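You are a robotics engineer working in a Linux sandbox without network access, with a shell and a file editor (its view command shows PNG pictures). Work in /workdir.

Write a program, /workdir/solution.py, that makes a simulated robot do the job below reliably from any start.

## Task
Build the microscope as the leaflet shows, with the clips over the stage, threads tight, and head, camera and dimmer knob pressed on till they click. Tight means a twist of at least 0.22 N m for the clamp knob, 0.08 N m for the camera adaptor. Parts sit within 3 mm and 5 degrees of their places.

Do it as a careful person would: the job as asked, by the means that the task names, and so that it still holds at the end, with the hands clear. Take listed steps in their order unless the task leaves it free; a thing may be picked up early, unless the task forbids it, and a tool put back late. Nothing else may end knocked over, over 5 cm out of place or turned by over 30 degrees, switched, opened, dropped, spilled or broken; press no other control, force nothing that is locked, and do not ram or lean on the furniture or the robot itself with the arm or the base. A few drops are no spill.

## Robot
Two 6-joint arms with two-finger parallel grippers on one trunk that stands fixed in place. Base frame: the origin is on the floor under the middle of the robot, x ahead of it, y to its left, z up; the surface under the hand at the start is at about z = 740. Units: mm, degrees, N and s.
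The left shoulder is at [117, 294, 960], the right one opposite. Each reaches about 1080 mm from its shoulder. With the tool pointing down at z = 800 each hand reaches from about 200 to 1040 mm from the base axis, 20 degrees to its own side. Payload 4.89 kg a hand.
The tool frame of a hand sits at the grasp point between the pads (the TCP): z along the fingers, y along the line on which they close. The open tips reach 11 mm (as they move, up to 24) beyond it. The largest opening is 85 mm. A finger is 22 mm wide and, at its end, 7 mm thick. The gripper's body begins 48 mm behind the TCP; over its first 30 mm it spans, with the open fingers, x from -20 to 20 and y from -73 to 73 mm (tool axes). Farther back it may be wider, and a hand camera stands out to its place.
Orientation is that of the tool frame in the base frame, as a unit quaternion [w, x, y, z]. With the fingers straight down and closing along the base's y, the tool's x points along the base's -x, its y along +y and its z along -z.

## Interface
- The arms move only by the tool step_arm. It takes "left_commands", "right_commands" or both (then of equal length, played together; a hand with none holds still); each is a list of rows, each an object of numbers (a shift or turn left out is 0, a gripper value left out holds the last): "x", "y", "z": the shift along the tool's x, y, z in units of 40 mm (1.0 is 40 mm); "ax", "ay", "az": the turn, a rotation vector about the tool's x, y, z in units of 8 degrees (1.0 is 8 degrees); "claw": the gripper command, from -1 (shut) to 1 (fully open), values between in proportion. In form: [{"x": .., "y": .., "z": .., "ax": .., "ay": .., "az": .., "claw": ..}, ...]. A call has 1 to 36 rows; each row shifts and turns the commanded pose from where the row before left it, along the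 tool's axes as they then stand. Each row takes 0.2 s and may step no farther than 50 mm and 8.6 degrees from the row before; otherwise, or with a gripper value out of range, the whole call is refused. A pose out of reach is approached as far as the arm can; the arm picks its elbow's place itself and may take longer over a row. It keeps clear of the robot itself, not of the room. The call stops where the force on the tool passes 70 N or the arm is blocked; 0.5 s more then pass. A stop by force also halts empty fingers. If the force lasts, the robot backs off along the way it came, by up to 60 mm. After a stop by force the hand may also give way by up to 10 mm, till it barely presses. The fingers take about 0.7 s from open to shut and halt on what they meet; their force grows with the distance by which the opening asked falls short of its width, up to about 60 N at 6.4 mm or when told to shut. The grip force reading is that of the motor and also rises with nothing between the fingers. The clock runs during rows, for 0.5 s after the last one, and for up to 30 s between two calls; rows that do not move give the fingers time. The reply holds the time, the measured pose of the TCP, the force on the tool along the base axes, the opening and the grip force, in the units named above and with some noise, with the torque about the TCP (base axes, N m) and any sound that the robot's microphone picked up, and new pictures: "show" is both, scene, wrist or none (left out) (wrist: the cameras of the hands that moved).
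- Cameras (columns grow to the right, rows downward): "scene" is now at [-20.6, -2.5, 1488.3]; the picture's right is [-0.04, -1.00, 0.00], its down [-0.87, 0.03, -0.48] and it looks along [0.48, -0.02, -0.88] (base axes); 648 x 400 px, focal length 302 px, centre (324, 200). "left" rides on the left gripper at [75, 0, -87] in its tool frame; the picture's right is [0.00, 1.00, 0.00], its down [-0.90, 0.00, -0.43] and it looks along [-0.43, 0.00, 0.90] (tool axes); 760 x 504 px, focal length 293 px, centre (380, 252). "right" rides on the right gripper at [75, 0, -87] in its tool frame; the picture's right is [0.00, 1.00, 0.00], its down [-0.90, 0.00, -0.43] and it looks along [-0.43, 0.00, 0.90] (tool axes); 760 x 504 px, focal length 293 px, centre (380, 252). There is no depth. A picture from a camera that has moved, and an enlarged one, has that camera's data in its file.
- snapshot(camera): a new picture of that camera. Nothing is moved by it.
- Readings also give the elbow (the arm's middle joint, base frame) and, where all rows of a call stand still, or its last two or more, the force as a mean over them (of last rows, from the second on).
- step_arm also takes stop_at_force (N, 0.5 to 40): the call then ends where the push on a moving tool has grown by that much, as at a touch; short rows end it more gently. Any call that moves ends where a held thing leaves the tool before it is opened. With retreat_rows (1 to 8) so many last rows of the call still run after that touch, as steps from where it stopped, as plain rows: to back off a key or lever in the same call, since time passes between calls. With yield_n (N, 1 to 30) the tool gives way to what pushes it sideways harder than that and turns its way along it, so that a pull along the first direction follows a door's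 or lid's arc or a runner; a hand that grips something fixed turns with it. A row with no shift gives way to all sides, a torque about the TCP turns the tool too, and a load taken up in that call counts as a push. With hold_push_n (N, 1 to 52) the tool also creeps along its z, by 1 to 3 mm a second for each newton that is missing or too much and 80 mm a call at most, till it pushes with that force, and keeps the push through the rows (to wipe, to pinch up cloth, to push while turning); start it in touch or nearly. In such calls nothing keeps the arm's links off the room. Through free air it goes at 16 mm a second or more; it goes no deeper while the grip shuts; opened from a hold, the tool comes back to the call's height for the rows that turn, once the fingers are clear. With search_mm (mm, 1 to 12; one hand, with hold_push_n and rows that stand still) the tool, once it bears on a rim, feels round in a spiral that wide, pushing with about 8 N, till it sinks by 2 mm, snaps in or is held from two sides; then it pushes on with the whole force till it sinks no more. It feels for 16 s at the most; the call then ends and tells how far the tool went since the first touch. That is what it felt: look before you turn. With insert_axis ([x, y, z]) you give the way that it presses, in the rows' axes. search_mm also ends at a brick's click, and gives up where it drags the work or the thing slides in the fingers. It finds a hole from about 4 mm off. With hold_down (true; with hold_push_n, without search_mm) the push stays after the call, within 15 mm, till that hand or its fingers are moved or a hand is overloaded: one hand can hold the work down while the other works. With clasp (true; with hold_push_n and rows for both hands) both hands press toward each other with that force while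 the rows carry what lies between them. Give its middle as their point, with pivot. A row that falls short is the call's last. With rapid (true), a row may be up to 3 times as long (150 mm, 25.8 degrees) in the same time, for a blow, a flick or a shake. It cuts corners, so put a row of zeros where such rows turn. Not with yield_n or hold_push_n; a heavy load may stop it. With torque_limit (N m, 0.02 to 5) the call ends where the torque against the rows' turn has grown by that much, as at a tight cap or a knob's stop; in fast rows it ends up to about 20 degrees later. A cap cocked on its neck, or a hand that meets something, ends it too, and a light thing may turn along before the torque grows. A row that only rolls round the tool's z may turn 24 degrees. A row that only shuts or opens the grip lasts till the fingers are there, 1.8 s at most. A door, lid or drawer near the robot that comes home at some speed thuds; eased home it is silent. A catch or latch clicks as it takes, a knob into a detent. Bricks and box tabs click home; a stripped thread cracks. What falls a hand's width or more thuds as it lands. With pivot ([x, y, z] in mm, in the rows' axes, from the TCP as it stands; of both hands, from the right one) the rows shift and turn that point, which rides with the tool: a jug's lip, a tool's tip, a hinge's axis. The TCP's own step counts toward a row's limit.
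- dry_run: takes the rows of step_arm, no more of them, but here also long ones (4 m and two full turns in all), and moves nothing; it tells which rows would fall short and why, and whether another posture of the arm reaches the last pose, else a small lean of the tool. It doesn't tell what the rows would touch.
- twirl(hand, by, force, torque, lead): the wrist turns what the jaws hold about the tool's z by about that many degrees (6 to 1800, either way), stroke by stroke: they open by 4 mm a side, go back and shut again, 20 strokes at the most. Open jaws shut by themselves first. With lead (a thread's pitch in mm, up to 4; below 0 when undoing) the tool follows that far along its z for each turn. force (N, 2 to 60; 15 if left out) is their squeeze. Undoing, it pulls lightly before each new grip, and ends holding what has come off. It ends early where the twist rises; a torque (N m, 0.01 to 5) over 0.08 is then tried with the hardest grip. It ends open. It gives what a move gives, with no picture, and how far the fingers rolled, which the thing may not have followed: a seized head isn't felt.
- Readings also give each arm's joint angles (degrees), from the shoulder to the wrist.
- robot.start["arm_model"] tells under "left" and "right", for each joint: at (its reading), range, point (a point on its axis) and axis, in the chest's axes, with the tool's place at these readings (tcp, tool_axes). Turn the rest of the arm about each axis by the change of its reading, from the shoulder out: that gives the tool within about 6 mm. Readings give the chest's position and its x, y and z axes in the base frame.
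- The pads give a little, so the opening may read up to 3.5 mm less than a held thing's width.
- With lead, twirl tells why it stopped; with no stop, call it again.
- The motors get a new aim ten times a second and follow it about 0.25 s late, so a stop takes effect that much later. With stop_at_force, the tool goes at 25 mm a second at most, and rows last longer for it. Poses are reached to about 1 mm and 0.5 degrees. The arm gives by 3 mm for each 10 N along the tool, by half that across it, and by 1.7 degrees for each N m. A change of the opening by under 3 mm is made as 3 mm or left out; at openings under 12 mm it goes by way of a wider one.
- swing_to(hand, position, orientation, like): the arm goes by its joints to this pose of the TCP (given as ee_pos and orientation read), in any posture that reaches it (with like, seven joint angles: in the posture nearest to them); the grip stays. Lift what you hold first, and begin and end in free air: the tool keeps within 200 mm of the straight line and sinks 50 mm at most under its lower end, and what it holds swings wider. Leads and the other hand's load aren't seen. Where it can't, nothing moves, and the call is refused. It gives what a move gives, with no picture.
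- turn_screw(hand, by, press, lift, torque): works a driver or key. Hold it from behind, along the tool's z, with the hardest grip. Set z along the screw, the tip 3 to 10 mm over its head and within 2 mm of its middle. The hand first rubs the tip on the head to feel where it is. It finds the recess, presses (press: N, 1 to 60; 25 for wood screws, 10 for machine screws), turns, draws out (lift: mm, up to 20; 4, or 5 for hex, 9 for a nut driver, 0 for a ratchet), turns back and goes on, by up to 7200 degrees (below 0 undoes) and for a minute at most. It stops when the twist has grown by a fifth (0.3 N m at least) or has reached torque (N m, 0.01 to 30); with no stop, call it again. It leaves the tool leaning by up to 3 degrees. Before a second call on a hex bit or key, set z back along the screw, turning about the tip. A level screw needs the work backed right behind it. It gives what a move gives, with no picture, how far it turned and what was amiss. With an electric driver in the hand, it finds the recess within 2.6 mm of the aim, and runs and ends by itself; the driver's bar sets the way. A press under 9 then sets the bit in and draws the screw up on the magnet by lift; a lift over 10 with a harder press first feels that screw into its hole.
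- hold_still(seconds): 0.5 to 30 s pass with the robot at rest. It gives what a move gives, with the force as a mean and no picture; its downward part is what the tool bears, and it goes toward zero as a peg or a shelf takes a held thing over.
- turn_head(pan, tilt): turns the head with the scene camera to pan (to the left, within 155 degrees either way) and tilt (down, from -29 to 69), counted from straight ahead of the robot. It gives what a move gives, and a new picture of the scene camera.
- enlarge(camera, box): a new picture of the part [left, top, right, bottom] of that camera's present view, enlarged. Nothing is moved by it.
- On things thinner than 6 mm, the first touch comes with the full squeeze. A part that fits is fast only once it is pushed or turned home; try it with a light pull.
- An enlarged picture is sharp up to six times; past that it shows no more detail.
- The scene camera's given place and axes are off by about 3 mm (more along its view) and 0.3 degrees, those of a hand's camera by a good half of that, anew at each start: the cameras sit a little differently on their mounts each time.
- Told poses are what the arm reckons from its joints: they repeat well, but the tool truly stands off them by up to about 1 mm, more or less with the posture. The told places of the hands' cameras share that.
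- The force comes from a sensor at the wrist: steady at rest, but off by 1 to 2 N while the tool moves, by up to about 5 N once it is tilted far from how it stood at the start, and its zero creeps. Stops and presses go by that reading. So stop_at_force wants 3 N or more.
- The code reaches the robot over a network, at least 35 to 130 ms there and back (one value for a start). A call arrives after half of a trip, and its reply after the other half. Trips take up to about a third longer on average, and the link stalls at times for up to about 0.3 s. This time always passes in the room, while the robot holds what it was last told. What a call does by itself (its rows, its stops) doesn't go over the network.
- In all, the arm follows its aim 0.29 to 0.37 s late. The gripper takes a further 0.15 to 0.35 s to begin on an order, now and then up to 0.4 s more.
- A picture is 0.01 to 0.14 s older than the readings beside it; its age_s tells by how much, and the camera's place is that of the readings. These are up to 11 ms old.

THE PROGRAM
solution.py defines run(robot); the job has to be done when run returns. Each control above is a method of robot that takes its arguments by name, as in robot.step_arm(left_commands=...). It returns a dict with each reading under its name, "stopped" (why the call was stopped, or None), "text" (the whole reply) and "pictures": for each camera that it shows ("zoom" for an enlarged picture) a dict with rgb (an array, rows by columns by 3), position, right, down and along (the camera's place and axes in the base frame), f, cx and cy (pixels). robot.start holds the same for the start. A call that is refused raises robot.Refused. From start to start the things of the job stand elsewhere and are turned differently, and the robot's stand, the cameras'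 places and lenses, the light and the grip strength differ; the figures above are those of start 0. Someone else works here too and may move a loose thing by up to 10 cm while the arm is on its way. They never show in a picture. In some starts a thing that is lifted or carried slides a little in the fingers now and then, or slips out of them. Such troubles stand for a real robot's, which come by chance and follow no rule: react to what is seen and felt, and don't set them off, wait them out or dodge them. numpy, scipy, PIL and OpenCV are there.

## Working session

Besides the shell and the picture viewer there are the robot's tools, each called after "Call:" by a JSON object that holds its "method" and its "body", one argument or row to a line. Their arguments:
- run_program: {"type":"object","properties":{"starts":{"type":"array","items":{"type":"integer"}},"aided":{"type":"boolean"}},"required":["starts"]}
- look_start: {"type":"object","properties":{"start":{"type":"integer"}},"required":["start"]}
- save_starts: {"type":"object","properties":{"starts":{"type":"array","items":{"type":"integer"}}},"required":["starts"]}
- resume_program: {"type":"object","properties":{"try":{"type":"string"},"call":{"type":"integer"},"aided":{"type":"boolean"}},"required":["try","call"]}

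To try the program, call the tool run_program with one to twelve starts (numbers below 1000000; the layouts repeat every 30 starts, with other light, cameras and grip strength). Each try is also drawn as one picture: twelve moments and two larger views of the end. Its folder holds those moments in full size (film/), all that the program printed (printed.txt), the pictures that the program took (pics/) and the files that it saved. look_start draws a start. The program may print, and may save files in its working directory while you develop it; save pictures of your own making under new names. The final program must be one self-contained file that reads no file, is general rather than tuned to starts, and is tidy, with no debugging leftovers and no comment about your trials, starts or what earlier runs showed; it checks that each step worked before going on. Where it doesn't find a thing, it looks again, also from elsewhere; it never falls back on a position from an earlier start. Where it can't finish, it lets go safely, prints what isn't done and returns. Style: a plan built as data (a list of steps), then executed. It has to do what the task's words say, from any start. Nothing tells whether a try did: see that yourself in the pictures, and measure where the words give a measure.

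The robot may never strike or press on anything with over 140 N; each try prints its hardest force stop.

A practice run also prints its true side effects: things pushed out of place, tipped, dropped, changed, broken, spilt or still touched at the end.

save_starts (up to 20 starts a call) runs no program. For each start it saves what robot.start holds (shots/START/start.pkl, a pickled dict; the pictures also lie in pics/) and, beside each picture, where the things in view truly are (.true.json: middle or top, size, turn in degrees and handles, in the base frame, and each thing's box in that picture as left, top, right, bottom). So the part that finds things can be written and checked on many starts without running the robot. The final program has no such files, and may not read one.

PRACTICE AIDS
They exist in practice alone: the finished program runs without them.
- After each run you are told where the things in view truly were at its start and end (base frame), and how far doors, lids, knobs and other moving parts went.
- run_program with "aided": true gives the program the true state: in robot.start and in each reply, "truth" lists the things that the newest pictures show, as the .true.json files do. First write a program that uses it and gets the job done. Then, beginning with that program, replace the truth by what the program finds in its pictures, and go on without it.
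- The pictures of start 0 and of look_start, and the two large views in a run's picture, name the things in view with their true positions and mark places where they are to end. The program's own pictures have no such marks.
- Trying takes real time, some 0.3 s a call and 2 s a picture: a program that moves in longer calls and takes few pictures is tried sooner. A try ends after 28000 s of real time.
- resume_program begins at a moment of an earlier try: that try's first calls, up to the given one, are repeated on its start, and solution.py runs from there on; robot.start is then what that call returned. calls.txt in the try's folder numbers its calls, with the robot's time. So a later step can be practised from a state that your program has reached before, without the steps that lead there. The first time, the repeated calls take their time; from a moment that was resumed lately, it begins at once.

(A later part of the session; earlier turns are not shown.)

```bash
cd /workdir && cat src/a_geo.py src/b_shape.py
```

```text
import itertools
import math
from dataclasses import dataclass, field
from functools import cache, cached_property

import cv2
import numpy as np
from scipy import ndimage
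from scipy.spatial import ConvexHull, cKDTree
from scipy.spatial.transform import Rotation

# ---------------------------------------------------------------------------
# Geometry: poses are 4 x 4 matrices, lengths mm, angles degrees
# ---------------------------------------------------------------------------

X, Y, Z = np.eye(3)


def unit(v):
    v = np.asarray(v, float)
    return v / np.maximum(np.linalg.norm(v, axis=-1, keepdims=True), 1e-12)


def pose(rotation=None, position=(0, 0, 0)):
    T = np.eye(4)
    if rotation is not None:
        T[:3, :3] = rotation
    T[:3, 3] = position
    return T


def shift(x=0.0, y=0.0, z=0.0):
    return pose(None, (x, y, z))


def turn(axis, degrees):
    return pose(Rotation.from_rotvec(unit(axis) * math.radians(degrees)).as_matrix())


def moved(T, by):
    """T shifted by a vector in the outer frame."""
    return pose(T[:3, :3], T[:3, 3] + by)


def turned(T, rotation, about):
    """T turned in the outer frame about a point."""
    R = rotation[:3, :3]
    return pose(R @ T[:3, :3], R @ (T[:3, 3] - about) + about)


def inverse(T):
    return pose(T[:3, :3].T, -T[:3, :3].T @ T[:3, 3])


def apply(T, points):
    """Points through one pose, or through a stack of poses."""
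    points = np.asarray(points, float)
    if T.ndim == 2:
        return points @ T[:3, :3].T + T[:3, 3]
    return points @ T[:, :3, :3].transpose(0, 2, 1) + T[:, None, :3, 3]


def rotvec(R):
    return Rotation.from_matrix(R[..., :3, :3]).as_rotvec(degrees=True)


def angle(a, b):
    return math.degrees(math.acos(np.clip(unit(a) @ unit(b), -1, 1)))


def align(a, b):
    """The smallest turn that takes direction a to direction b."""
    axis = np.cross(unit(a), unit(b))
    if np.linalg.norm(axis) < 1e-9:
        axis = np.cross(a, X if abs(unit(a)[0]) < 0.9 else Y)
    return turn(axis, angle(a, b))


def heading(v):
    return math.degrees(math.atan2(v[1], v[0]))


def bearing(degrees):
    return np.array([math.cos(math.radians(degrees)), math.sin(math.radians(degrees)), 0.0])


def wrap(degrees, period=360.0):
    return (degrees + period / 2) % period - period / 2


def gap(A, B):
    """Distance and angle between two poses."""
    return (float(np.linalg.norm(A[:3, 3] - B[:3, 3])),
            float(np.linalg.norm(rotvec(A[:3, :3].T @ B[:3, :3]))))


def frame(z, y, position=(0, 0, 0)):
    """The pose with this z axis and its y axis as near to y as it can be."""
    z = unit(z)
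    x = unit(np.cross(y, z))
    return pose(np.column_stack([x, np.cross(z, x), z]), position)


def between(A, B, fractions):
    """Poses on the straight way from A to B."""
    s = np.asarray(fractions, float)[:, None]
    out = np.tile(np.eye(4), (len(s), 1, 1))
    out[:, :3, 3] = A[:3, 3] + s * (B[:3, 3] - A[:3, 3])
    way = rotvec(A[:3, :3].T @ B[:3, :3])
    out[:, :3, :3] = A[:3, :3] @ Rotation.from_rotvec(s * way, degrees=True).as_matrix()
    return out


# ---------------------------------------------------------------------------
# Shapes: profiles swept round a point (turned parts) or a rectangle (boxes)
# ---------------------------------------------------------------------------

MATERIALS = ("black", "grey", "glass", "white", "steel", "red", "blue", "brass",
             "yellow", "orange", "mat", "table", "other")
BLACK, GREY, GLASS, WHITE, STEEL, RED, BLUE, BRASS, YELLOW, ORANGE, MAT, TABLE, OTHER = range(13)


class Solid:
    """A profile swept round a core rectangle, or cut out of its shape's other solids.

    The profile is a closed list of (offset from the core, height[, material from here on])
    that runs outward along the bottom, up the outside and inward along the top.
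    """

    def __init__(self, profile, core=(0, 0), at=None, cut=False):
        self.outline = np.array([p[:2] for p in profile], float)
        self.materials = list(itertools.accumulate(
            profile[1:], lambda last, p: p[2] if len(p) > 2 else last, initial=profile[0][2]))
        self.core = np.array(core, float)
        self.at = np.eye(4) if at is None else at
        self.back = inverse(self.at).astype(np.float32)
        self.cut = cut
        self.hub = -self.core.min()
        self._tabulate()

    def _tabulate(self):
        outline = self.outline.copy()
        outline[outline[:, 0] <= self.hub, 0] -= 50
        self.low = (self.outline.min(0) - (0, 6) - (6 * (self.outline[:, 0].min() > self.hub), 0))
        span = self.outline.max(0) + 6 - self.low
        self.step = max(0.06, math.sqrt(span.prod() / 250e3))
        inside = np.zeros(np.ceil(span / self.step).astype(int)[::-1], np.uint8)
        corners = np.round(((outline - self.low) / self.step - 0.5) * 16).astype(np.int32)
        cv2.fillPoly(inside, [corners], 1, shift=4)
        outward, inward = (cv2.distanceTransform(m, cv2.DIST_L2, cv2.DIST_MASK_PRECISE)
                           for m in (1 - inside, inside))
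        self.table = ((outward - np.maximum(inward - 1, 0)) * self.step).astype(np.float32)

    def distance(self, points):
        p = points @ self.back[:3, :3].T + self.back[:3, 3]
        a = np.abs(p[..., 0]) - np.float32(self.core[0])
        b = np.abs(p[..., 1]) - np.float32(self.core[1])
        d = np.sqrt(np.maximum(a, 0) ** 2 + np.maximum(b, 0) ** 2) + np.minimum(np.maximum(a, b), 0)
        u = (d - float(self.low[0])) / self.step
        v = (p[..., 2] - float(self.low[1])) / self.step
        rows, columns = self.table.shape
        i, j = np.clip(u, 0, columns - 0.5), np.clip(v, 0, rows - 0.5)
        beyond = np.sqrt((u - i) ** 2 + (v - j) ** 2) * self.step
        return self.table[j.astype(np.int32), i.astype(np.int32)] + beyond

    def _stations(self, spacing):
        """Round the outline: a place on the core (-1..1 each way) and the outward direction."""
        stations = []
        corners = [(1, 1), (-1, 1), (-1, -1), (1, -1)]
        arc = 6 if self.core.any() else 12
        for k, corner in enumerate(corners):
            stations += [(*corner, 90 * (k + i / arc)) for i in range(arc)]
            count = math.ceil(2 * self.core[k % 2] / spacing)
            ahead = np.subtract(corners[(k + 1) % 4], corner)
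            stations += [(*(corner + ahead * i / count), 90 * (k + 1)) for i in range(count)]
        return np.array(stations + [(1, 1, 360)], float)

    def mesh(self, spacing):
        """Faces (middle, normal, area, material) and edges (middle, way, normals, crease)."""
        ends = np.roll(self.outline, -1, 0)
        way = unit(ends - self.outline)
        stations = self._stations(spacing)
        phi = np.radians(stations[:, 2])
        out = np.column_stack([np.cos(phi), np.sin(phi)])
        between_stations = unit(out[:-1] + out[1:])
        flip = -1 if self.cut else 1

        def ring(d, z):
            flat = stations[:, :2] * (self.core + min(d, 0)) + max(d, 0) * out
            return np.column_stack([flat, np.full(len(flat), z)])

        def normals(k):
            rise = np.full(len(between_stations), -way[k, 0])
            return flip * np.column_stack([between_stations * way[k, 1], rise])

        faces, edges = [], []
        for k, (start, end) in enumerate(zip(self.outline, ends)):
            if max(start[0], end[0]) <= self.hub:
                continue
            count = math.ceil(np.linalg.norm(end - start) / spacing - 1e-6)
            rings = [ring(*(start + (end - start) * i / count)) for i in range(count + 1)]
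            normal, ones = normals(k), np.ones(len(out) - 1)
            crease = way[k] @ way[k - 1] < 0.88 or self.materials[k] != self.materials[k - 1]
            edges.append(((rings[0][1:] + rings[0][:-1]) / 2, np.diff(rings[0], axis=0),
                          normals(k - 1), normal, ones * crease))
            sharp = (stations[:-1, 2] % 90 == 45) & (max(start[0], end[0]) < 0.3)
            for lower, upper in zip(rings, rings[1:]):
                middle, along = (lower + upper) / 2, (upper - lower)[:-1]
                area = np.linalg.norm(np.cross(np.diff(middle, axis=0), along), axis=1)
                faces.append(((middle[1:] + middle[:-1]) / 2, normal, area, ones * self.materials[k]))
                if abs(way[k, 1]) > 0.1:
                    edges.append((middle[:-1], along, np.roll(normal, 1, 0), normal, sharp))
        faces, edges = ([np.concatenate(column) for column in zip(*rows)] for rows in (faces, edges))
        R = self.at[:3, :3].T
        return ([apply(self.at, faces[0]), faces[1] @ R, faces[2], faces[3].astype(int)],
                [apply(self.at, edges[0]), edges[1] @ R, edges[2] @ R, edges[3] @ R, edges[4] > 0])


def lathe(*profile, at=None, cut=False):
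    return Solid(profile, at=at, cut=cut)


def disc(radius, bottom, top, material, chamfer=0.0, at=None):
    c = max(chamfer, 0.01)
    return lathe((0, bottom, material), (radius - c, bottom), (radius, bottom + c), (radius, top - c),
                 (radius - c, top), (0, top), at=at)


def bore(radius, bottom, top, material, at=None, chamfer=0.01, floor=None):
    """A blind hole from above; the rim is at top."""
    return lathe((0, bottom, material if floor is None else floor), (radius, bottom, material),
                 (radius, top - chamfer), (radius + chamfer, top), (radius + chamfer, top + 3, OTHER),
                 (0, top + 3), at=at, cut=True)


def block(size, bottom, top, material, corner=0.0, fillet=0.0, at=None, hole=None, floor=None,
          chamfer=0.8):
    """A box with rounded corners and edges, and a square hole through it or down to a floor."""
    core = np.array(size) / 2 - corner
    arc = np.radians([0, 11, 33.5, 56.5, 79, 90]) if fillet else np.zeros(1)
    profile = [(corner - fillet * (1 - math.sin(a)), bottom + fillet * (1 - math.cos(a))) for a in arc]
    profile += [(d, top + bottom - z) for d, z in reversed(profile)]
    hub = -core.min()
    if hole is None:
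        profile = [(hub, bottom), *profile, (hub, top)]
    else:
        d = hole / 2 + hub
        profile += [(d + chamfer, top), (d, top - chamfer)]
        if floor is None:
            profile += [(d, bottom + chamfer), (d + chamfer, bottom)]
        else:
            profile = [(hub, bottom), *profile, (d, floor), (hub, floor)]
    return Solid([(*profile[0], material), *profile[1:]], core, at)


def thin_out(points, spacing):
    """Indices of about one point in each cell of this size."""
    return np.unique(np.round(points / spacing), axis=0, return_index=True)[1]


class Shape:
    """Solids that make one rigid thing, with samples of its surface and its edges.

    symmetry is the turn about z that leaves it as it was: 0 for a round thing.
    """

    def __init__(self, name, solids, symmetry=360, spacing=2.0):
        self.name, self.symmetry, self.spacing = name, symmetry, spacing
        self.solids = sorted(solids, key=lambda solid: solid.cut)
        meshes = [solid.mesh(spacing) for solid in self.solids]
        self.hulls = [(solid, edges[0][ConvexHull(edges[0], qhull_options="QJ").vertices])
                      for solid, (_, edges) in zip(self.solids, meshes) if not solid.cut]
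        faces, edges = ([np.concatenate(column) for column in zip(*rows)] for rows in zip(*meshes))
        keep = self._exposed(faces[0], faces[1]) & (faces[2] > 1e-3)
        self.points, self.normals, self.areas, self.materials = (a[keep] for a in faces)
        keep = self._exposed(edges[0], unit(edges[2] + edges[3])) & (np.abs(edges[1]).sum(1) > 0.05)
        self.edges, self.ways, self.before, self.after, self.creases = (a[keep] for a in edges)
        self.low, self.high = self.edges.min(0), self.edges.max(0)
        self.middle = (self.low + self.high) / 2
        self.radius = float(np.linalg.norm(self.edges - self.middle, axis=1).max())
        self.corners = self.edges[ConvexHull(self.edges).vertices]
        skin = np.concatenate([self.edges[self.creases], self.edges, self.points])
        self.skin = skin[thin_out(skin, max(4.0, 1.3 * spacing))]

    def _exposed(self, points, normals):
        depth = 0.1 + 2 * max(solid.step for solid in self.solids)
        return (np.abs(self.distance(points)) < depth) & (self.distance(points + 3 * depth * normals) > 0)

    def distance(self, points):
        """Signed distance from the surface, in the shape's own frame."""
        points = np.asarray(points, np.float32)
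        d = self.solids[0].distance(points)
        for solid in self.solids[1:]:
            d = np.maximum(d, -solid.distance(points)) if solid.cut else np.minimum(d, solid.distance(points))
        return d

    @cached_property
    def balance(self):
        """Its centre of mass."""
        points = np.random.default_rng(0).uniform(self.low, self.high, (30000, 3))
        return points[self.distance(points) < 0].mean(0) * ((1, 0, 1) if self.symmetry == 360 else (0, 0, 1))

    @cached_property
    def rests(self):
        """The turns of the shape in which it can lie on a level surface, the most upright first."""
        corners = self.corners - self.balance
        wobbles = [turn(bearing(a), 3)[:3, :3] for a in range(0, 360, 45)]
        found = {}
        for down in np.unique(ConvexHull(corners).equations[:, :3].round(3), axis=0):
            T = align(down, -Z)
            heights = [-(corners @ (wobble @ T[:3, :3])[2]).min() for wobble in (np.eye(3), *wobbles)]
            if heights[0] < min(heights[1:]) + 0.02:
                side = 0 if abs(down[2]) > 0.98 or self.symmetry != 360 else round(heading(down) / 30) % 12
                found.setdefault((round(angle(down, -Z) / 12), side), T)
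        return np.array([found[key] for key in sorted(found)])

    def hides(self, points, eye):
        """Which points the shape hides from the eye; both are given in its own frame."""
        toward = unit(eye - points)
        along = np.einsum("ij,ij->i", self.middle - points, toward)
        half = self.radius ** 2 - ((self.middle - points) ** 2).sum(1) + along ** 2
        half = np.sqrt(np.maximum(half, 0))
        at = np.maximum(along - half, 0.2)
        end = np.minimum(along + half, np.linalg.norm(eye - points, axis=1))
        hidden = np.zeros(len(points), bool)
        live = np.flatnonzero(at < end)
        while len(live):
            steps = at[live, None] + np.arange(6) * (0.25 + 0.06 * np.minimum(at[live, None], 20))
            d = self.distance(points[live, None] + steps[..., None] * toward[live, None])
            hidden[live] = d.min(1) < -0.02
            at[live] = steps[:, -1] + np.maximum(d[:, -1], 0.4)
            live = live[~hidden[live] & (at[live] < end[live])]
        return hidden

    def outline(self, eye, most, rng):
        """Indices of up to most edge samples that show from the eye, evenly spread."""
        toward = unit(eye - self.edges)
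        facing = (self.before * toward).sum(1) * (self.after * toward).sum(1)
        length = np.linalg.norm(np.cross(self.ways, toward), axis=1) * (self.creases | (facing < 0))
        chosen = np.unique(spread(length, 4 * most, rng))
        lifted = self.edges[chosen] + 0.15 * unit(self.before[chosen] + self.after[chosen])
        chosen = chosen[~self.hides(lifted, eye)]
        return chosen[spread(np.ones(len(chosen)), most, rng)] if len(chosen) > most else chosen


def spread(weights, count, rng):
    """count indices, each as often as its weight asks."""
    total = np.cumsum(weights)
    return np.searchsorted(total, (np.arange(count) + rng.uniform(0.1, 0.9, count)) * total[-1] / count)


@dataclass(eq=False)
class Body:
    """A shape at a pose."""
    shape: Shape
    T: np.ndarray

    @property
    def middle(self):
        return apply(self.T, self.shape.middle)

    @property
    def skin(self):
        return apply(self.T, self.shape.skin)

    @property
    def bounds(self):
        corners = apply(self.T, self.shape.corners)
        return corners.min(0), corners.max(0)

    def distance(self, points):
        return self.shape.distance(apply(inverse(self.T), points))

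    def hides(self, points, eye):
        back = inverse(self.T)
        return self.shape.hides(apply(back, points), apply(back, eye))



def clearance(points, radii, bodies, far=30.0):
    """For each set of balls (sets x balls x 3), its distance from the bodies, up to far."""
    least = np.full(len(points), far)
    radii = np.broadcast_to(radii, points.shape[1])
    reach = far + radii.max()
    low, high = points.min(1) - reach, points.max(1) + reach
    for body in bodies:
        lowest, highest = body.bounds
        sets = np.flatnonzero(((low < highest) & (high > lowest)).all(1))
        if len(sets):
            off = np.abs(points[sets] - (lowest + highest) / 2) - (highest - lowest) / 2
            i, j = np.nonzero(np.maximum(np.maximum(off[..., 0], off[..., 1]), off[..., 2]) - radii
                              < least[sets, None])
            np.minimum.at(least, sets[i], body.distance(points[sets[i], j]) - radii[j])
    return least
```

```bash
cd /workdir && cat src/c_kit.py src/d_arm.py
```

```text
# ---------------------------------------------------------------------------
# The kit. Each part stands on z = 0 as it does in the finished microscope;
# x runs from the stage to the column, y to the left.
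# ---------------------------------------------------------------------------

SIDEWAYS = turn(X, 90)      # takes a solid's z to -y
DECK = 22.0                 # the top of the base plate
COLUMN = 95.0               # from the optical axis to the column
CLIP_HOLES = ((25.0, 50.0), (25.0, -50.0))
DIMMER_PIN = (-55.0, -50.0)
TUBE_HOLES = ((-22.0, 34.0), (-22.0, -34.0))
PHOTO_PORT = 15.5           # from the optical axis to the head's threaded stud


def sleeve(height, material, x=0.0):
    return block((34, 34), 0, height, material, 2.5, 2, shift(x), hole=22.6, chamfer=1.2)


def rack(name, size, height, radius, depth):
    return Shape(name, [block(size, 0, height, GREY, 3, 1),
                        *(bore(radius, height - depth, height, BLACK, shift(0, y), 0.6) for y in (30, -30))], 180)


def make_kit():
    shapes = [
        Shape("base", [
            block((210, 150), 0, DECK, WHITE, 6.5, 0, shift(25)),
            block((22, 22), DECK - 1, DECK + 120, STEEL, 1, 1, shift(COLUMN)),
            disc(4, DECK + 119, DECK + 140, STEEL, 0.8, shift(COLUMN)),
            disc(3, DECK - 1, DECK + 10, STEEL, 0.6, shift(*DIMMER_PIN)),
            bore(28.5, DECK - 3, DECK, WHITE),
            *(bore(3.2, DECK - 15, DECK, BLACK, shift(*hole)) for hole in CLIP_HOLES)], spacing=3),
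        Shape("dimmer knob", [lathe(
            (0, 10, BLACK), (3.1, 10), (3.1, 0), (9.5, 0), (10, 0.5), (10, 14.3), (9.3, 15),
            (8.1, 15, YELLOW), (0, 15))], 0),
        Shape("stage plate", [disc(28, 0, 12, BLACK, 0.7)], 0),
        Shape("stage clip", [
            lathe((0, 0, STEEL), (2.1, 0), (3, 0.9), (3, 14), (6.5, 14), (7, 14.5), (7, 26.2), (7.2, 26.3),
                  (7.2, 35.3), (6.4, 36), (0, 36)),
            block((36, 8.6), 23.1, 24.3, STEEL, at=shift(22))], spacing=1.5),
        Shape("long spacer", [sleeve(40, BLACK)], 90),
        Shape("ring light", [
            lathe((18.3, 0, WHITE), (28.7, 0), (28.7, 3.8, BLACK), (28.7, 11.2), (27.9, 12), (19.1, 12),
                  (18.3, 11.2)),
            block((56, 22), 0, 12, BLACK, 1, 1, shift(52)), sleeve(28, BLACK, COLUMN)]),
        Shape("short spacer", [sleeve(16, BLUE)], 90),
        Shape("focus arm", [
            block((54.4, 54.4), 0, 20, WHITE, 5.5, 2.5, hole=40.6, chamfer=1.2),
            block((58, 28), 0, 20, WHITE, 2, 2, shift(52.5)), sleeve(36, WHITE, COLUMN),
            *(disc(12.2, 16, 28, BLACK, 1, shift(COLUMN, 0, 18) @ turn(X, side)) for side in (90, -90))]),
        Shape("column washer", [lathe(
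            (5.4, 0, BRASS), (15.3, 0), (15.9, 0.6), (15.9, 7.4), (15.3, 8), (5.4, 8), (4.4, 7), (4.4, 1))], 0),
        Shape("clamp knob", [lathe(
            (0, 15, RED), (4.25, 15), (4.25, 1.2), (5.4, 0), (16.2, 0), (16.85, 0.6), (16.85, 19.4), (16.2, 20),
            (0, 20))], 0),
        Shape("zoom body", [
            disc(17, 0, 12, STEEL, 1), block((40, 40), 11, 41, BLACK, 2, 1.5),
            block((54, 54), 40, 74, WHITE, 5, 3.5, hole=30.6, floor=61), disc(13, 60, 61.4, GLASS),
            disc(12.3, 26, 38, ORANGE, 1, shift(0, 0, 58) @ SIDEWAYS)]),
        Shape("head", [
            block((30, 30), 0, 11, STEEL, 2, 1), block((44, 40), 10, 40.5, WHITE, 4, 2, shift(12.5)),
            block((36.4, 105), 10, 40.5, WHITE, 5, 2, shift(-21.8)),
            disc(5.9, 40, 49, STEEL, 0.8, shift(PHOTO_PORT)),
            *(bore(11.25, 22.5, 40.5, WHITE, shift(*hole), 0.8, GLASS) for hole in TUBE_HOLES)]),
        Shape("camera adaptor", [lathe(
            (0, 12, STEEL), (6, 12), (6, 0.8), (6.8, 0), (13.5, 0), (14, 0.5), (14, 23.5), (13.5, 24),
            (8, 24, BLACK), (8, 33), (7, 34), (5, 34, GLASS), (0, 34))], 0),
        Shape("camera", [lathe(
            (0, 12, BLUE), (8.25, 12), (8.25, 0), (17.3, 0), (18, 0.7), (18, 24, BLACK), (18, 29, BLUE),
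            (18, 34.6), (16.5, 36.1), (12, 36.1, BLACK), (0, 36.1))], 0),
        Shape("eye tube", [lathe(
            (0, 0, STEEL), (10, 0), (11, 1), (11, 16), (13.3, 16), (14, 16.7), (14, 20, BLACK),
            (14, 29.5, STEEL), (14, 37.4), (13.4, 38), (10.3, 38), (9.3, 37), (9.3, 22.5),
            (8, 22.5, GLASS), (0, 22.5))], 0),
        Shape("eyepiece", [lathe(
            (0, 0, STEEL), (8, 0), (9, 1), (9, 15, BLACK), (12, 15), (13, 16), (13, 19, WHITE),
            (13, 21, BLACK), (13, 36.1), (12, 37.1), (9, 37.1, GLASS), (0, 37.1))], 0),
        Shape("eye cup", [lathe(
            (13.35, 0, GREY), (16.4, 0), (16.4, 8), (17.5, 8.1), (17.5, 17.4), (16.9, 18), (12.5, 18), (10.5, 16),
            (10.5, 10), (13.35, 10))], 0),
        rack("clip rack", (26, 90), 16, 3.35, 15),
        rack("tube rack", (35, 101), 6, 11.5, 4),
        rack("eyepiece rack", (31, 101), 6, 9.5, 4),
        Shape("head rack", [block((48, 48), 0, 12, GREY, 3, 1, hole=31, floor=4)], 90),
        Shape("scrap tray", [Solid([(-36.5, 0, RED), (7, 0), (7, 20), (4.5, 20), (4.5, 2), (-36.5, 2)], (41.5, 36.5))],
              180, spacing=3),
        Shape("mat", [block((550, 630), 0, 10, MAT, 2)], 180, spacing=12),
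        Shape("table", [block((830, 1360), -30, 0, TABLE)], spacing=40),
        Shape("wall", [block((2000, 200), -700, 700, OTHER, at=shift(y=100))], spacing=400),
        Shape("leaflet", [block((305, 425), -4, 0, OTHER, at=turn(Y, -58) @ shift(152.5)),
                          block((70, 425), 0, 110, OTHER, at=shift(125))], spacing=12),
    ]
    return {shape.name: shape for shape in shapes}


KIT = make_kit()

# ---------------------------------------------------------------------------
# The gripper, in its tool frame
# ---------------------------------------------------------------------------

WIDEST = 85.0
LENS = frame((-0.4304, 0, 0.9026), (-0.9026, 0, -0.4304), (75, 0, -87))
FINGER = Shape("finger", [block((22, 37.5), -6.4, 0, OTHER, 4, at=shift(z=-18.75) @ SIDEWAYS),
                          block((15, 7), -44, -5.5, OTHER, at=shift(y=9.6)),
                          block((30, 31), -58, -42, OTHER, 1, at=shift(y=17))], spacing=3)
INNER_LINK = Shape("inner link", [block((39, 13), -3, 60, OTHER)], spacing=6)
OUTER_LINK = Shape("outer link", [block((30, 16), -7, 60, OTHER)], spacing=6)
PALM = Shape("palm", [block((40, 54), -80, -48, OTHER, 2), block((62, 90), -104, -72, OTHER, 20),
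                      disc(39, -145, -95, OTHER), block((28, 42), -126, -77, OTHER, 2, at=shift(-44)),
                      block((32, 32), -30, -4, OTHER, 2, at=LENS),
                      block((14, 20), 0, 50, OTHER, at=frame((0.9, 0, 0.43), Y, (35, 0, -126)))], spacing=8)
STAND = Shape("stand", [block((330, 1100), -223, -163, OTHER)], spacing=50)
HAND_BALLS = np.array([(0, 0, -105, 50), (0, 35, -50, 40), (0, -35, -50, 40), (0, 0, 0, 45), (78, 0, -98, 26)], float)


def tip_reach(opening):
    """How far beyond the TCP the finger tips are."""
    return math.sqrt(57.5 ** 2 - (opening / 2 - 5.7) ** 2) - 33.0


def hand_parts(opening, tool=np.eye(4)):
    half, tip = opening / 2, tip_reach(opening)
    swing = math.radians(40) - math.asin((half - 5.7) / 57.5)
    knuckle = np.array([0, 30.6 + 37 * math.cos(swing - 0.2), -83.5 + 37 * math.sin(swing - 0.2)])
    root = np.array([0, 13.2, -77.5])
    side = [(FINGER, shift(0, half, tip)),
            (INNER_LINK, frame((0, half + 7.5, tip - 44.5) - root, Y, root)),
            (OUTER_LINK, frame((0, half + 25.5, tip - 51) - knuckle, Y, knuckle))]
    return [Body(shape, tool @ mirror @ T) for shape, T in side for mirror in (np.eye(4), turn(Z, 180))] + [
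        Body(PALM, tool)]



@cache
def hand_skin(opening):
    """Points on the gripper, and how far clear of things each is to stay."""
    parts = hand_parts(opening)
    return (np.concatenate([part.skin for part in parts]),
            np.concatenate([np.full(len(part.shape.skin), 0.0 if part.shape is FINGER else 3.0) for part in parts]))


# ---------------------------------------------------------------------------
# An arm's joints and links
# ---------------------------------------------------------------------------

class Chain:
    """The six joints of an arm, from the robot's own account of them."""
    FOLDED = 146.0      # the elbow's angle beyond which the arm comes too near itself

    def __init__(self, model, chest):
        self.moving = [i for i, axis in enumerate(model["axis"]) if any(axis)]
        self.rest, self.limits = (np.array(model[key], float)[self.moving] for key in ("at", "range"))
        self.limits[2, 1] = self.FOLDED
        self.limits[4] = 20, 160
        self.points = p = apply(chest, np.array(model["point"])[self.moving])
        self.axes = a = unit(np.array(model["axis"])[self.moving] @ chest[:3, :3].T)
        self.tool = chest @ frame(model["tool_axes"][2], model["tool_axes"][1], model["tcp"])
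        inward, down = unit(p[1] - p[0]), self.tool[:3, 2]
        elbow = p[2] + ((p[1] - p[2]) @ inward) * inward
        wrist = p[5] - 100 * down
        links = [(0, p[0] - 165 * Z, p[0] + 65 * Z, 62), (0, p[0], p[1] + 70 * inward, 62),
                 (1, p[1], elbow, 56), (1, p[2] - 55 * inward, elbow + 70 * inward, 62),
                 (2, p[2], p[3], 42), (2, p[3] - 62 * inward, p[3] + 70 * inward, 42),
                 (3, p[4] - 55 * unit(wrist - p[4]), wrist, 42), (4, wrist - 55 * down, p[5], 42)]
        self.links = [(joint, Shape("link", [disc(r, 0, np.linalg.norm(end - start), OTHER, 8)], spacing=25),
                       moved(align(Z, end - start), start)) for joint, start, end, r in links]
        balls = []
        for joint, start, end, r in links:
            inset = 0.5 * r * unit(end - start)
            count = math.ceil(np.linalg.norm(end - start) / r) + 1
            balls += [(joint, *centre, r + 3) for centre in np.linspace(start + inset, end - inset, count)]
        balls = np.array(balls)
        self.ball_joints, self.ball_centres, self.ball_radii = balls[:, 0].astype(int), balls[:, 1:4], balls[:, 4]

    def frames(self, q):
        """For each set of joint angles, how each link has moved from the rest posture."""
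        F = np.zeros((len(q), 6, 4, 4))
        turns = Rotation.from_rotvec(((q - self.rest)[..., None] * self.axes).reshape(-1, 3), degrees=True)
        F[..., :3, :3] = turns.as_matrix().reshape(-1, 6, 3, 3)
        F[..., :3, 3] = self.points - (F[..., :3, :3] @ self.points[..., None])[..., 0]
        F[..., 3, 3] = 1
        for k in range(1, 6):
            F[:, k] = F[:, k - 1] @ F[:, k]
        return F

    def forward(self, q):
        return self.frames(q)[:, 5] @ self.tool

    def _guess(self, poses):
        q = np.tile([self.rest[0], 10.0, 110.0, 120.0, 90.0, 0.0], (len(poses), 1))
        now, wanted = (apply(T, [[0, 0, -240]])[:, 0] - self.points[0] for T in (self.forward(q), poses))
        swing = np.degrees(np.arctan2(wanted[:, 1], wanted[:, 0]) - np.arctan2(now[:, 1], now[:, 0]))
        q[:, 0] += wrap(swing) * self.axes[0, 2]
        R = self.forward(q)[:, :3, :3].transpose(0, 2, 1) @ poses[:, :3, :3]
        roll = np.degrees(np.arctan2(R[:, 1, 0] - R[:, 0, 1], R[:, 0, 0] + R[:, 1, 1]))
        q[:, 5] = roll * np.sign(self.axes[5] @ self.tool[:3, 2])
        return q

    def solve(self, poses, spare=3.0):
        """Joint angles (elbow up, wrist down) for tool poses, and whether they are within limits."""
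        q = self._guess(poses)
        for _ in range(14):
            F = self.frames(q)
            T = F[:, 5] @ self.tool
            miss = np.concatenate([poses[:, :3, 3] - T[:, :3, 3], 300 * np.radians(
                rotvec(poses[:, :3, :3] @ T[:, :3, :3].transpose(0, 2, 1)))], 1)
            if np.abs(miss).max() < 0.01:
                break
            axes = (F[..., :3, :3] @ self.axes[..., None])[..., 0]
            points = (F[..., :3, :3] @ self.points[..., None])[..., 0] + F[..., :3, 3]
            J = np.concatenate([np.cross(axes, T[:, None, :3, 3] - points), 300 * axes], 2)
            step = np.degrees(np.linalg.solve(J @ J.transpose(0, 2, 1) + 20 * np.eye(6), J @ miss[..., None]))[..., 0]
            q = q + step * np.minimum(1, 25 / (np.abs(step).max(1, keepdims=True) + 1e-9))
        q[:, 5] = wrap(q[:, 5])
        within = ((q > self.limits[:, 0] + spare) & (q < self.limits[:, 1] - spare)).all(1)
        return q, within & (np.abs(miss).max(1) < 0.5)

    def balls(self, q):
        F = self.frames(q)[:, self.ball_joints]
        return (F[..., :3, :3] @ self.ball_centres[..., None])[..., 0] + F[..., :3, 3]

    def self_clearance(self, balls, poses):
        """How far the wrist and the gripper are from the arm's own shoulder, upper arm and forearm."""
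        hand = apply(poses, HAND_BALLS[:, :3])
        joints = self.ball_joints

        def least(centres, radii, others):
            apart = np.linalg.norm(centres[:, :, None] - balls[:, None, others], axis=3)
            return (apart - radii[:, None] - self.ball_radii[others]).min((1, 2))

        return np.minimum(least(hand, HAND_BALLS[:, 3], joints <= 2),
                          least(balls[:, joints >= 3], self.ball_radii[joints >= 3], joints <= 1))

    def bodies(self, q):
        F = self.frames(q[None])[0]
        return [Body(shape, F[joint] @ T) for joint, shape, T in self.links]
```

```bash
cd /workdir && cat src/e_view.py src/f_find.py
```

```text
# ---------------------------------------------------------------------------
# Pictures, and fitting a shape's edges to them
# ---------------------------------------------------------------------------

RNG = np.random.default_rng(0)


def camera_pose(picture):
    return frame(picture["along"], picture["down"], picture["position"])


class Camera:
    """A camera's told seat on what carries it, and how it is found to sit off that (mount)."""

    def __init__(self, name, picture, to_carrier):
        self.name, self.f = name, picture["f"]
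        self.size = np.array(picture["rgb"].shape[1::-1])
        self.seat = to_carrier @ camera_pose(picture)
        self.mount = np.eye(4)
        self.tint = None        # the mat's colour as this camera shows it


class View:
    """One picture, with the things that were in front of it (the robot's own hand)."""

    def __init__(self, picture, camera, screens=()):
        self.rgb = np.ascontiguousarray(picture["rgb"][..., :3])
        self.camera, self.screens = camera, list(screens)
        self.told = camera_pose(picture)
        self.f = picture["f"]
        self.centre = np.array([picture["cx"], picture["cy"]]) - 0.5
        self.size = np.array(self.rgb.shape[1::-1])

    @property
    def T(self):
        return self.told @ self.camera.mount

    @property
    def eye(self):
        return self.T[:3, 3]

    def project(self, points):
        """Pixels and depths of points."""
        c = apply(inverse(self.T), points)
        depth = np.maximum(c[..., 2], 1.0)
        return c[..., :2] * (self.f / depth[..., None]) + self.centre, depth

    def inside(self, pixels, margin=0.0):
        return ((pixels >= margin) & (pixels <= self.size - 1 - margin)).all(-1)

    def toned(self):
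        """The picture with its dark tones stretched, so that their edges count too."""
        curve = np.log(np.arange(256, dtype=np.float32) + 25)
        return cv2.GaussianBlur(curve[self.rgb], (0, 0), 0.8)


class Trace:
    """The edges that a picture shows near those expected of a body."""
    KEPT = 6

    def __init__(self, body, view, tones, screens, reach, most):
        shape, eye = body.shape, view.eye
        chosen = shape.outline(apply(inverse(body.T), eye), most, RNG)
        points = apply(body.T, shape.edges[chosen])
        pixels, depth = view.project(points)
        keep = view.inside(pixels, 3)
        lifted = points + 0.4 * unit(eye - points) + 0.2 * unit(shape.before + shape.after)[chosen] @ body.T[:3, :3].T
        for screen in [*view.screens, *screens]:
            keep[keep] = ~screen.hides(lifted[keep], eye)
        self.view, self.local = view, shape.edges[chosen[keep]]
        self.count = len(self.local)
        if not self.count:
            return
        pixels, self.scale = pixels[keep], depth[keep] / view.f
        ahead = view.project(apply(body.T, self.local + 0.05 * unit(shape.ways[chosen[keep]])))[0]
        along = unit(ahead - pixels)
        self.across = along[:, ::-1] * (1, -1)
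        self.start = (pixels * self.across).sum(1)
        self._find(tones, pixels, along, int(np.clip(reach / self.scale.mean(), 3, 60)))

    def _find(self, tones, pixels, along, reach):
        steps = np.arange(-reach - 2, reach + 3)
        line = pixels[:, None] + steps[:, None] * self.across[:, None]
        width = np.clip(0.35 / self.scale.mean(), 1.0, 2.5)
        rows = [cv2.remap(tones, (line + k * width * along[:, None]).astype(np.float32), None,
                          cv2.INTER_LINEAR, borderMode=cv2.BORDER_REPLICATE) for k in (-1, 0, 1)]
        mean = sum(rows) / 3
        slope = np.linalg.norm(mean[:, 2:] - mean[:, :-2], axis=2) / 2
        aslant = np.linalg.norm(rows[2] - rows[0], axis=2)[:, 2:-2] / (2 * width)
        left, middle, right = slope[:, :-2], slope[:, 1:-1], slope[:, 2:]
        noise = 0.008 + 1.5 * np.percentile(slope, 30)
        strength = np.maximum(middle - 1.5 * aslant, 0) * ((middle > left) & (middle >= right))
        strength = strength ** 2 / (strength ** 2 + (2 * noise) ** 2) * (0.7 + 0.3 * np.tanh(8 * strength))
        offset = steps[2:-2] + 0.5 * (left - right) / np.minimum(left + right - 2 * middle, -1e-6)
        best = np.argsort(-strength, axis=1)[:, :self.KEPT]
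        self.strength = np.take_along_axis(strength, best, 1)
        self.offset = np.take_along_axis(np.clip(offset, -reach - 1, reach + 1), best, 1)

    def match(self, T, blur):
        """For each sample: the way to its edge (mm), the belief in it, its place and its normal."""
        points = apply(T, self.local)
        pixels = self.view.project(points)[0]
        gone = (pixels * self.across).sum(1) - self.start
        misses = (self.offset - gone[:, None]) * self.scale[:, None]
        blur = np.maximum(blur, 0.9 * self.scale)[:, None]
        belief = self.strength * np.exp(-0.5 * (misses / blur) ** 2)
        total = belief.sum(1)
        R = self.view.T[:3, :3]
        slant = ((pixels - self.view.centre) * self.across).sum(1) / self.view.f
        normal = np.column_stack([self.across, -slant]) @ R.T
        return (belief * misses).sum(1) / (total + 1e-9), np.minimum(total, 1.0), points, normal


def twist(step, about):
    """The small motion (shift, turn in radians) about a point."""
    return moved(turned(np.eye(4), Rotation.from_rotvec(step[3:]).as_matrix(), about), step[:3])


def slack(shifts, turns, axes=None):
    """How firmly a pose is known beforehand: mm and degrees along the given axes."""
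    sigma = np.concatenate([np.broadcast_to(shifts, 3), np.radians(np.broadcast_to(turns, 3))])
    R = np.kron(np.eye(2), np.eye(3) if axes is None else axes[:3, :3])
    return R @ np.diag(sigma ** -2.0) @ R.T


@dataclass
class Fit:
    T: np.ndarray
    support: float          # the share of the expected edges that the pictures show
    count: int


def fit_edges(shape, T, views, screens=(), reach=3.0, prior=None, expected=None, most=300):
    """The pose near T at which the shape's edges lie on those of the pictures."""
    prior = slack(20, 30) if prior is None else prior
    expected = T if expected is None else expected
    tones = [view.toned() for view in views]
    blurs = np.geomspace(reach / 2, 0.1, 21).reshape(3, -1)
    for stage in blurs:
        traces = [Trace(Body(shape, T), view, tone, screens, 2 * stage[0] + 0.3, most)
                  for view, tone in zip(views, tones)]
        traces = [trace for trace in traces if trace.count > 5]
        if not traces:
            return Fit(T, 0.0, 0)
        for blur in np.repeat(stage, 2):
            about = apply(T, shape.middle)
            miss, belief, points, normal = (np.concatenate(column) for column in
                                            zip(*(trace.match(T, blur) for trace in traces)))
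            J = np.column_stack([normal, np.cross(points - about, normal)])
            weight = belief / (belief + 0.15) / (12 * (blur ** 2 + 0.04))
            off = np.concatenate([about - apply(expected, shape.middle),
                                  np.radians(rotvec(T[:3, :3] @ expected[:3, :3].T))])
            step = np.linalg.solve((J.T * weight) @ J + prior, J.T @ (weight * miss) - prior @ off)
            T = twist(step, about) @ T
    belief = np.concatenate([trace.match(T, 0.2)[1] for trace in traces])
    return Fit(T, float(belief.mean()), len(belief))


def fit_mounts(bodies, views, screens, reach=4.0):
    """Fit the bodies' poses and the cameras' mounts together to pictures from many sides."""
    cameras = list({view.camera.name: view.camera for view in views}.values())
    tones = [view.toned() for view in views]
    size = 6 * (len(cameras) + len(bodies))
    support = 0.0
    for stage in np.geomspace(reach / 2, 0.12, 24).reshape(4, -1):
        traces = [(k, Trace(body, view, tone, [b for b in [*bodies, *screens] if b is not body],
                            2 * stage[0] + 0.3, 400))
                  for k, body in enumerate(bodies) for view, tone in zip(views, tones)]
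        traces = [(k, trace) for k, trace in traces if trace.count > 10]
        for blur in np.repeat(stage, 2):
            H, g, beliefs = np.eye(size) * 1e-3, np.zeros(size), []
            for c, camera in enumerate(cameras):
                firm = slack(*((3.0, 0.3) if camera.name == "scene" else (1.8, 0.18)))
                off = np.concatenate([camera.mount[:3, 3], np.radians(rotvec(camera.mount))])
                H[6 * c:6 * c + 6, 6 * c:6 * c + 6] += firm
                g[6 * c:6 * c + 6] -= firm @ off
            for k, trace in traces:
                view, body = trace.view, bodies[k]
                miss, belief, points, normal = trace.match(body.T, blur)
                c, b, R = 6 * cameras.index(view.camera), 6 * (len(cameras) + k), view.T[:3, :3]
                J = np.zeros((len(miss), size))
                J[:, c:c + 6] = -np.column_stack([normal @ R, np.cross(points - view.eye, normal) @ R])
                J[:, b:b + 6] = np.column_stack([normal, np.cross(points - body.middle, normal)])
                weight = belief / (belief + 0.15) / (40 * (blur ** 2 + 0.04))
                H += (J.T * weight) @ J
                g += J.T @ (weight * miss)
                beliefs.append(belief)
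            steps = np.linalg.solve(H, g).reshape(-1, 6)
            for camera, step in zip(cameras, steps):
                camera.mount = camera.mount @ twist(step, np.zeros(3))
            for body, step in zip(bodies, steps[len(cameras):]):
                body.T = twist(step, body.middle) @ body.T
            support = float(np.concatenate(beliefs).mean()) if beliefs else 0.0
    return support



# ---------------------------------------------------------------------------
# Finding things: guessed poses are scored against colours and edges in many pictures
# ---------------------------------------------------------------------------

# The looks of the materials beside the mat's: material, share, then the mean and the spread of
# log brightness, log red / green, log blue / green and log roughness.
LOOKS = np.array([
    (0, 1, 0, 0, 0, 0, 1, 1, 1, 1)])

FAR = 1 << 24
EDGE_BINS = 8


class Evidence:
    """One view, at about a pixel a millimetre: what each pixel may be, and what is known to be there."""

    def __init__(self, view, level):
        self.view = view
        ray = view.T[:3, :3] @ unit([*(view.size / 2 - view.centre), view.f])
        depth = (view.eye[2] - level) / max(-ray[2], 0.3)
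        self.zoom = min(1.0, 1.1 * depth / view.f)
        rgb = cv2.resize(view.rgb, None, fx=self.zoom, fy=self.zoom, interpolation=cv2.INTER_AREA)
        self.height, self.width = rgb.shape[:2]
        self.known = np.full(rgb.shape[:2], FAR + OTHER, np.int32)
        for screen in view.screens:
            self.paint(screen)
        self.tones = cv2.GaussianBlur(np.log(rgb.astype(np.float32) + 12), (0, 0), 0.7)
        self._read_edges()
        self._read_colours()

    def _read_edges(self):
        dx, dy = (cv2.Sobel(self.tones, cv2.CV_32F, *order, scale=1 / 8) for order in ((1, 0), (0, 1)))
        xx, xy, yy = (cv2.GaussianBlur((a * b).mean(2), (0, 0), 0.7) for a, b in ((dx, dx), (dx, dy), (dy, dy)))
        self.slope = np.sqrt(xx + yy)
        self.grain = 0.01 + 1.5 * float(np.percentile(self.slope, 30))
        self.edges = np.zeros((self.height, self.width, EDGE_BINS), np.int8)
        for k in range(EDGE_BINS):
            twice = 2 * math.pi * k / EDGE_BINS
            across = np.maximum((yy - xx) * math.cos(twice) - 2 * xy * math.sin(twice) - 0.6 * (xx + yy), 0)
            self.edges[..., k] = 20 * (1.5 * across / (across + self.grain ** 2) - 0.5)

    def features(self):
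        r, g, b = self.tones.transpose(2, 0, 1)
        mat = (b - r > 0.3) & (b - r < 0.9) & (g - r > 0.12) & (b - g < 0.4) & (self.known >= FAR)
        camera = self.view.camera
        if mat.mean() > 0.1 or camera.tint is None:
            camera.tint = np.median(self.tones[mat if mat.any() else ~mat], axis=0)
        r, g, b = (self.tones - camera.tint).transpose(2, 0, 1)
        return np.stack([(r + g + b) / 3, r - g, b - g, np.log(1 + self.slope / self.grain)], -1)

    def _read_colours(self):
        features = self.features()
        likelihood = np.full((self.height, self.width, OTHER + 1), 0.004, np.float32)
        for material, share, *look in LOOKS:
            mean, width = np.array(look, np.float32).reshape(2, 4)
            off = (features - mean) / width
            likelihood[..., int(material)] += share / (30 * width.prod()) * (
                1 + np.einsum("ijk,ijk->ij", off, off) / 8) ** -6
        self.colours = (10 * np.log(likelihood)).astype(np.int8)

    def pixels(self, points):
        pixels, depth = self.view.project(points)
        return (pixels + 0.5) * self.zoom, depth

    def cells(self, pixels):
        """Flat indices of pixels, and which lie in the picture."""
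        u, v = pixels[..., 0], pixels[..., 1]
        inside = (u >= 0) & (u < self.width) & (v >= 0) & (v < self.height)
        return np.where(inside, v.astype(np.int32) * self.width + u.astype(np.int32), 0), inside

    def paint(self, body):
        """Enter a thing as known: its depth and material take the pixels that it covers."""
        shape = body.shape
        if shape.spacing > 3 or shape.materials[0] == OTHER:
            material = int(shape.materials[0])
            for _, hull in shape.hulls:
                corners = apply(inverse(self.view.T) @ body.T, hull)
                ahead, behind = corners[corners[:, 2] >= 5], corners[corners[:, 2] < 5]
                if len(ahead):
                    cuts = ahead[:, None] + (behind - ahead[:, None]) * (
                        (5 - ahead[:, None, 2:]) / (behind[:, 2:] - ahead[:, None, 2:]))
                    pixels = self.pixels(apply(self.view.T, np.concatenate([ahead, cuts.reshape(-1, 3)])))[0]
                    covered = cv2.fillConvexPoly(np.zeros(self.known.shape, np.uint8),
                                                 cv2.convexHull(pixels.clip(-3e4, 3e4).astype(np.int32)), 1)
                    if material == OTHER:
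                        self.known[cv2.dilate(covered, np.ones((7, 7))) > 0] = OTHER
                    else:
                        self.known[(covered > 0) & (self.known >= FAR)] = FAR + material
        else:
            pixels, depth = self.pixels(apply(body.T, shape.points))
            cells, inside = self.cells(pixels)
            if not inside.any():
                return
            layer = np.full(self.known.size, 2 * FAR, np.float32)
            np.minimum.at(layer, cells[inside], (16 * depth.round() + shape.materials)[inside])
            width = int(1.2 * shape.spacing * self.zoom * self.view.f / depth.mean()) // 2 * 2 + 3
            layer = cv2.erode(layer.reshape(self.known.shape), np.ones((width, width)))
            self.known = np.minimum(self.known, layer.astype(np.int32))

    def explain(self, body):
        """Enter a thing as known, and let its edges count for nothing else."""
        self.paint(body)
        shape = body.shape
        if shape.materials[0] != OTHER and self.cells(self.pixels(body.skin)[0])[1].any():
            chosen = shape.outline(apply(inverse(body.T), self.view.eye), 1500, RNG)
            ends = [self.pixels(apply(body.T, shape.edges[chosen] + side * shape.ways[chosen]))[0]
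                    for side in (-0.6, 0.6)]
            lines = np.stack(ends, 1).clip(-3e4, 3e4).astype(np.int32)
            used = cv2.polylines(np.zeros(self.known.shape, np.uint8), lines, False, 1, 4) > 0
            self.edges[used] = np.minimum(self.edges[used], 0)

    def odds(self, cells, materials):
        """How much better the materials suit these pixels than what is known to be there."""
        colours = self.colours.reshape(-1, OTHER + 1)
        behind = self.known.ravel()[cells] & 15
        odds = (colours[cells, materials].astype(np.float32) - colours[cells, behind]) / 10
        return odds.clip(-3, 3) * (behind != OTHER)

    def seeds(self, material, count):
        """Rays through pixels that look like the material and are not yet accounted for."""
        cells = RNG.integers(self.known.size, size=40000)
        weights = np.maximum(self.odds(cells, material) - 1, 0) ** 2 + 1e-6
        cells = RNG.permutation(cells[spread(weights, count, RNG)])
        pixels = np.column_stack([cells % self.width, cells // self.width]) / self.zoom
        return np.column_stack([(pixels - self.view.centre) / self.view.f, np.ones(count)]) @ self.view.T[:3, :3].T


class Aspects:
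    """Samples of the surface and the edges of a shape that show from each of many directions."""
    COUNT, SAMPLES = 120, 64
    _heights = np.linspace(-1, 1, COUNT)
    DIRECTIONS = np.column_stack([np.sqrt(1 - _heights ** 2) * np.cos(2.39996 * np.arange(COUNT)),
                                  np.sqrt(1 - _heights ** 2) * np.sin(2.39996 * np.arange(COUNT)), _heights])

    def __init__(self, shape):
        self.shape = shape
        self.points = np.zeros((self.COUNT, self.SAMPLES, 3, 3), np.float32)    # surface, edge, a step along it
        self.materials = np.zeros((self.COUNT, self.SAMPLES), np.int8)
        self.area, self.length = np.zeros((2, self.COUNT))

    def nearest(self, directions):
        index = np.argmax(directions @ self.DIRECTIONS.T, axis=1)
        for k in np.unique(index[self.area[index] == 0]):
            self._sample(k)
        return index

    def _sample(self, k):
        shape, toward = self.shape, self.DIRECTIONS[k]
        eye = shape.middle + (300 + 2 * shape.radius) * toward
        areas = shape.areas * np.maximum(shape.normals @ toward, 0)
        chosen = spread(areas, 2 * self.SAMPLES, RNG)
        seen = ~shape.hides(shape.points[chosen] + 0.3 * shape.normals[chosen], eye)
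        faces = RNG.permutation(chosen[seen][spread(np.ones(seen.sum()), self.SAMPLES, RNG)])
        edges = RNG.permutation(np.resize(shape.outline(eye, self.SAMPLES, RNG), self.SAMPLES))
        self.points[k] = np.stack([shape.points[faces], shape.edges[edges],
                                   shape.edges[edges] + unit(shape.ways[edges])], 1)
        self.materials[k] = shape.materials[faces]
        self.area[k] = areas.sum() * seen.mean()
        self.length[k] = 2 * shape.radius + 4 * math.sqrt(self.area[k])


aspects_of = cache(Aspects)
```

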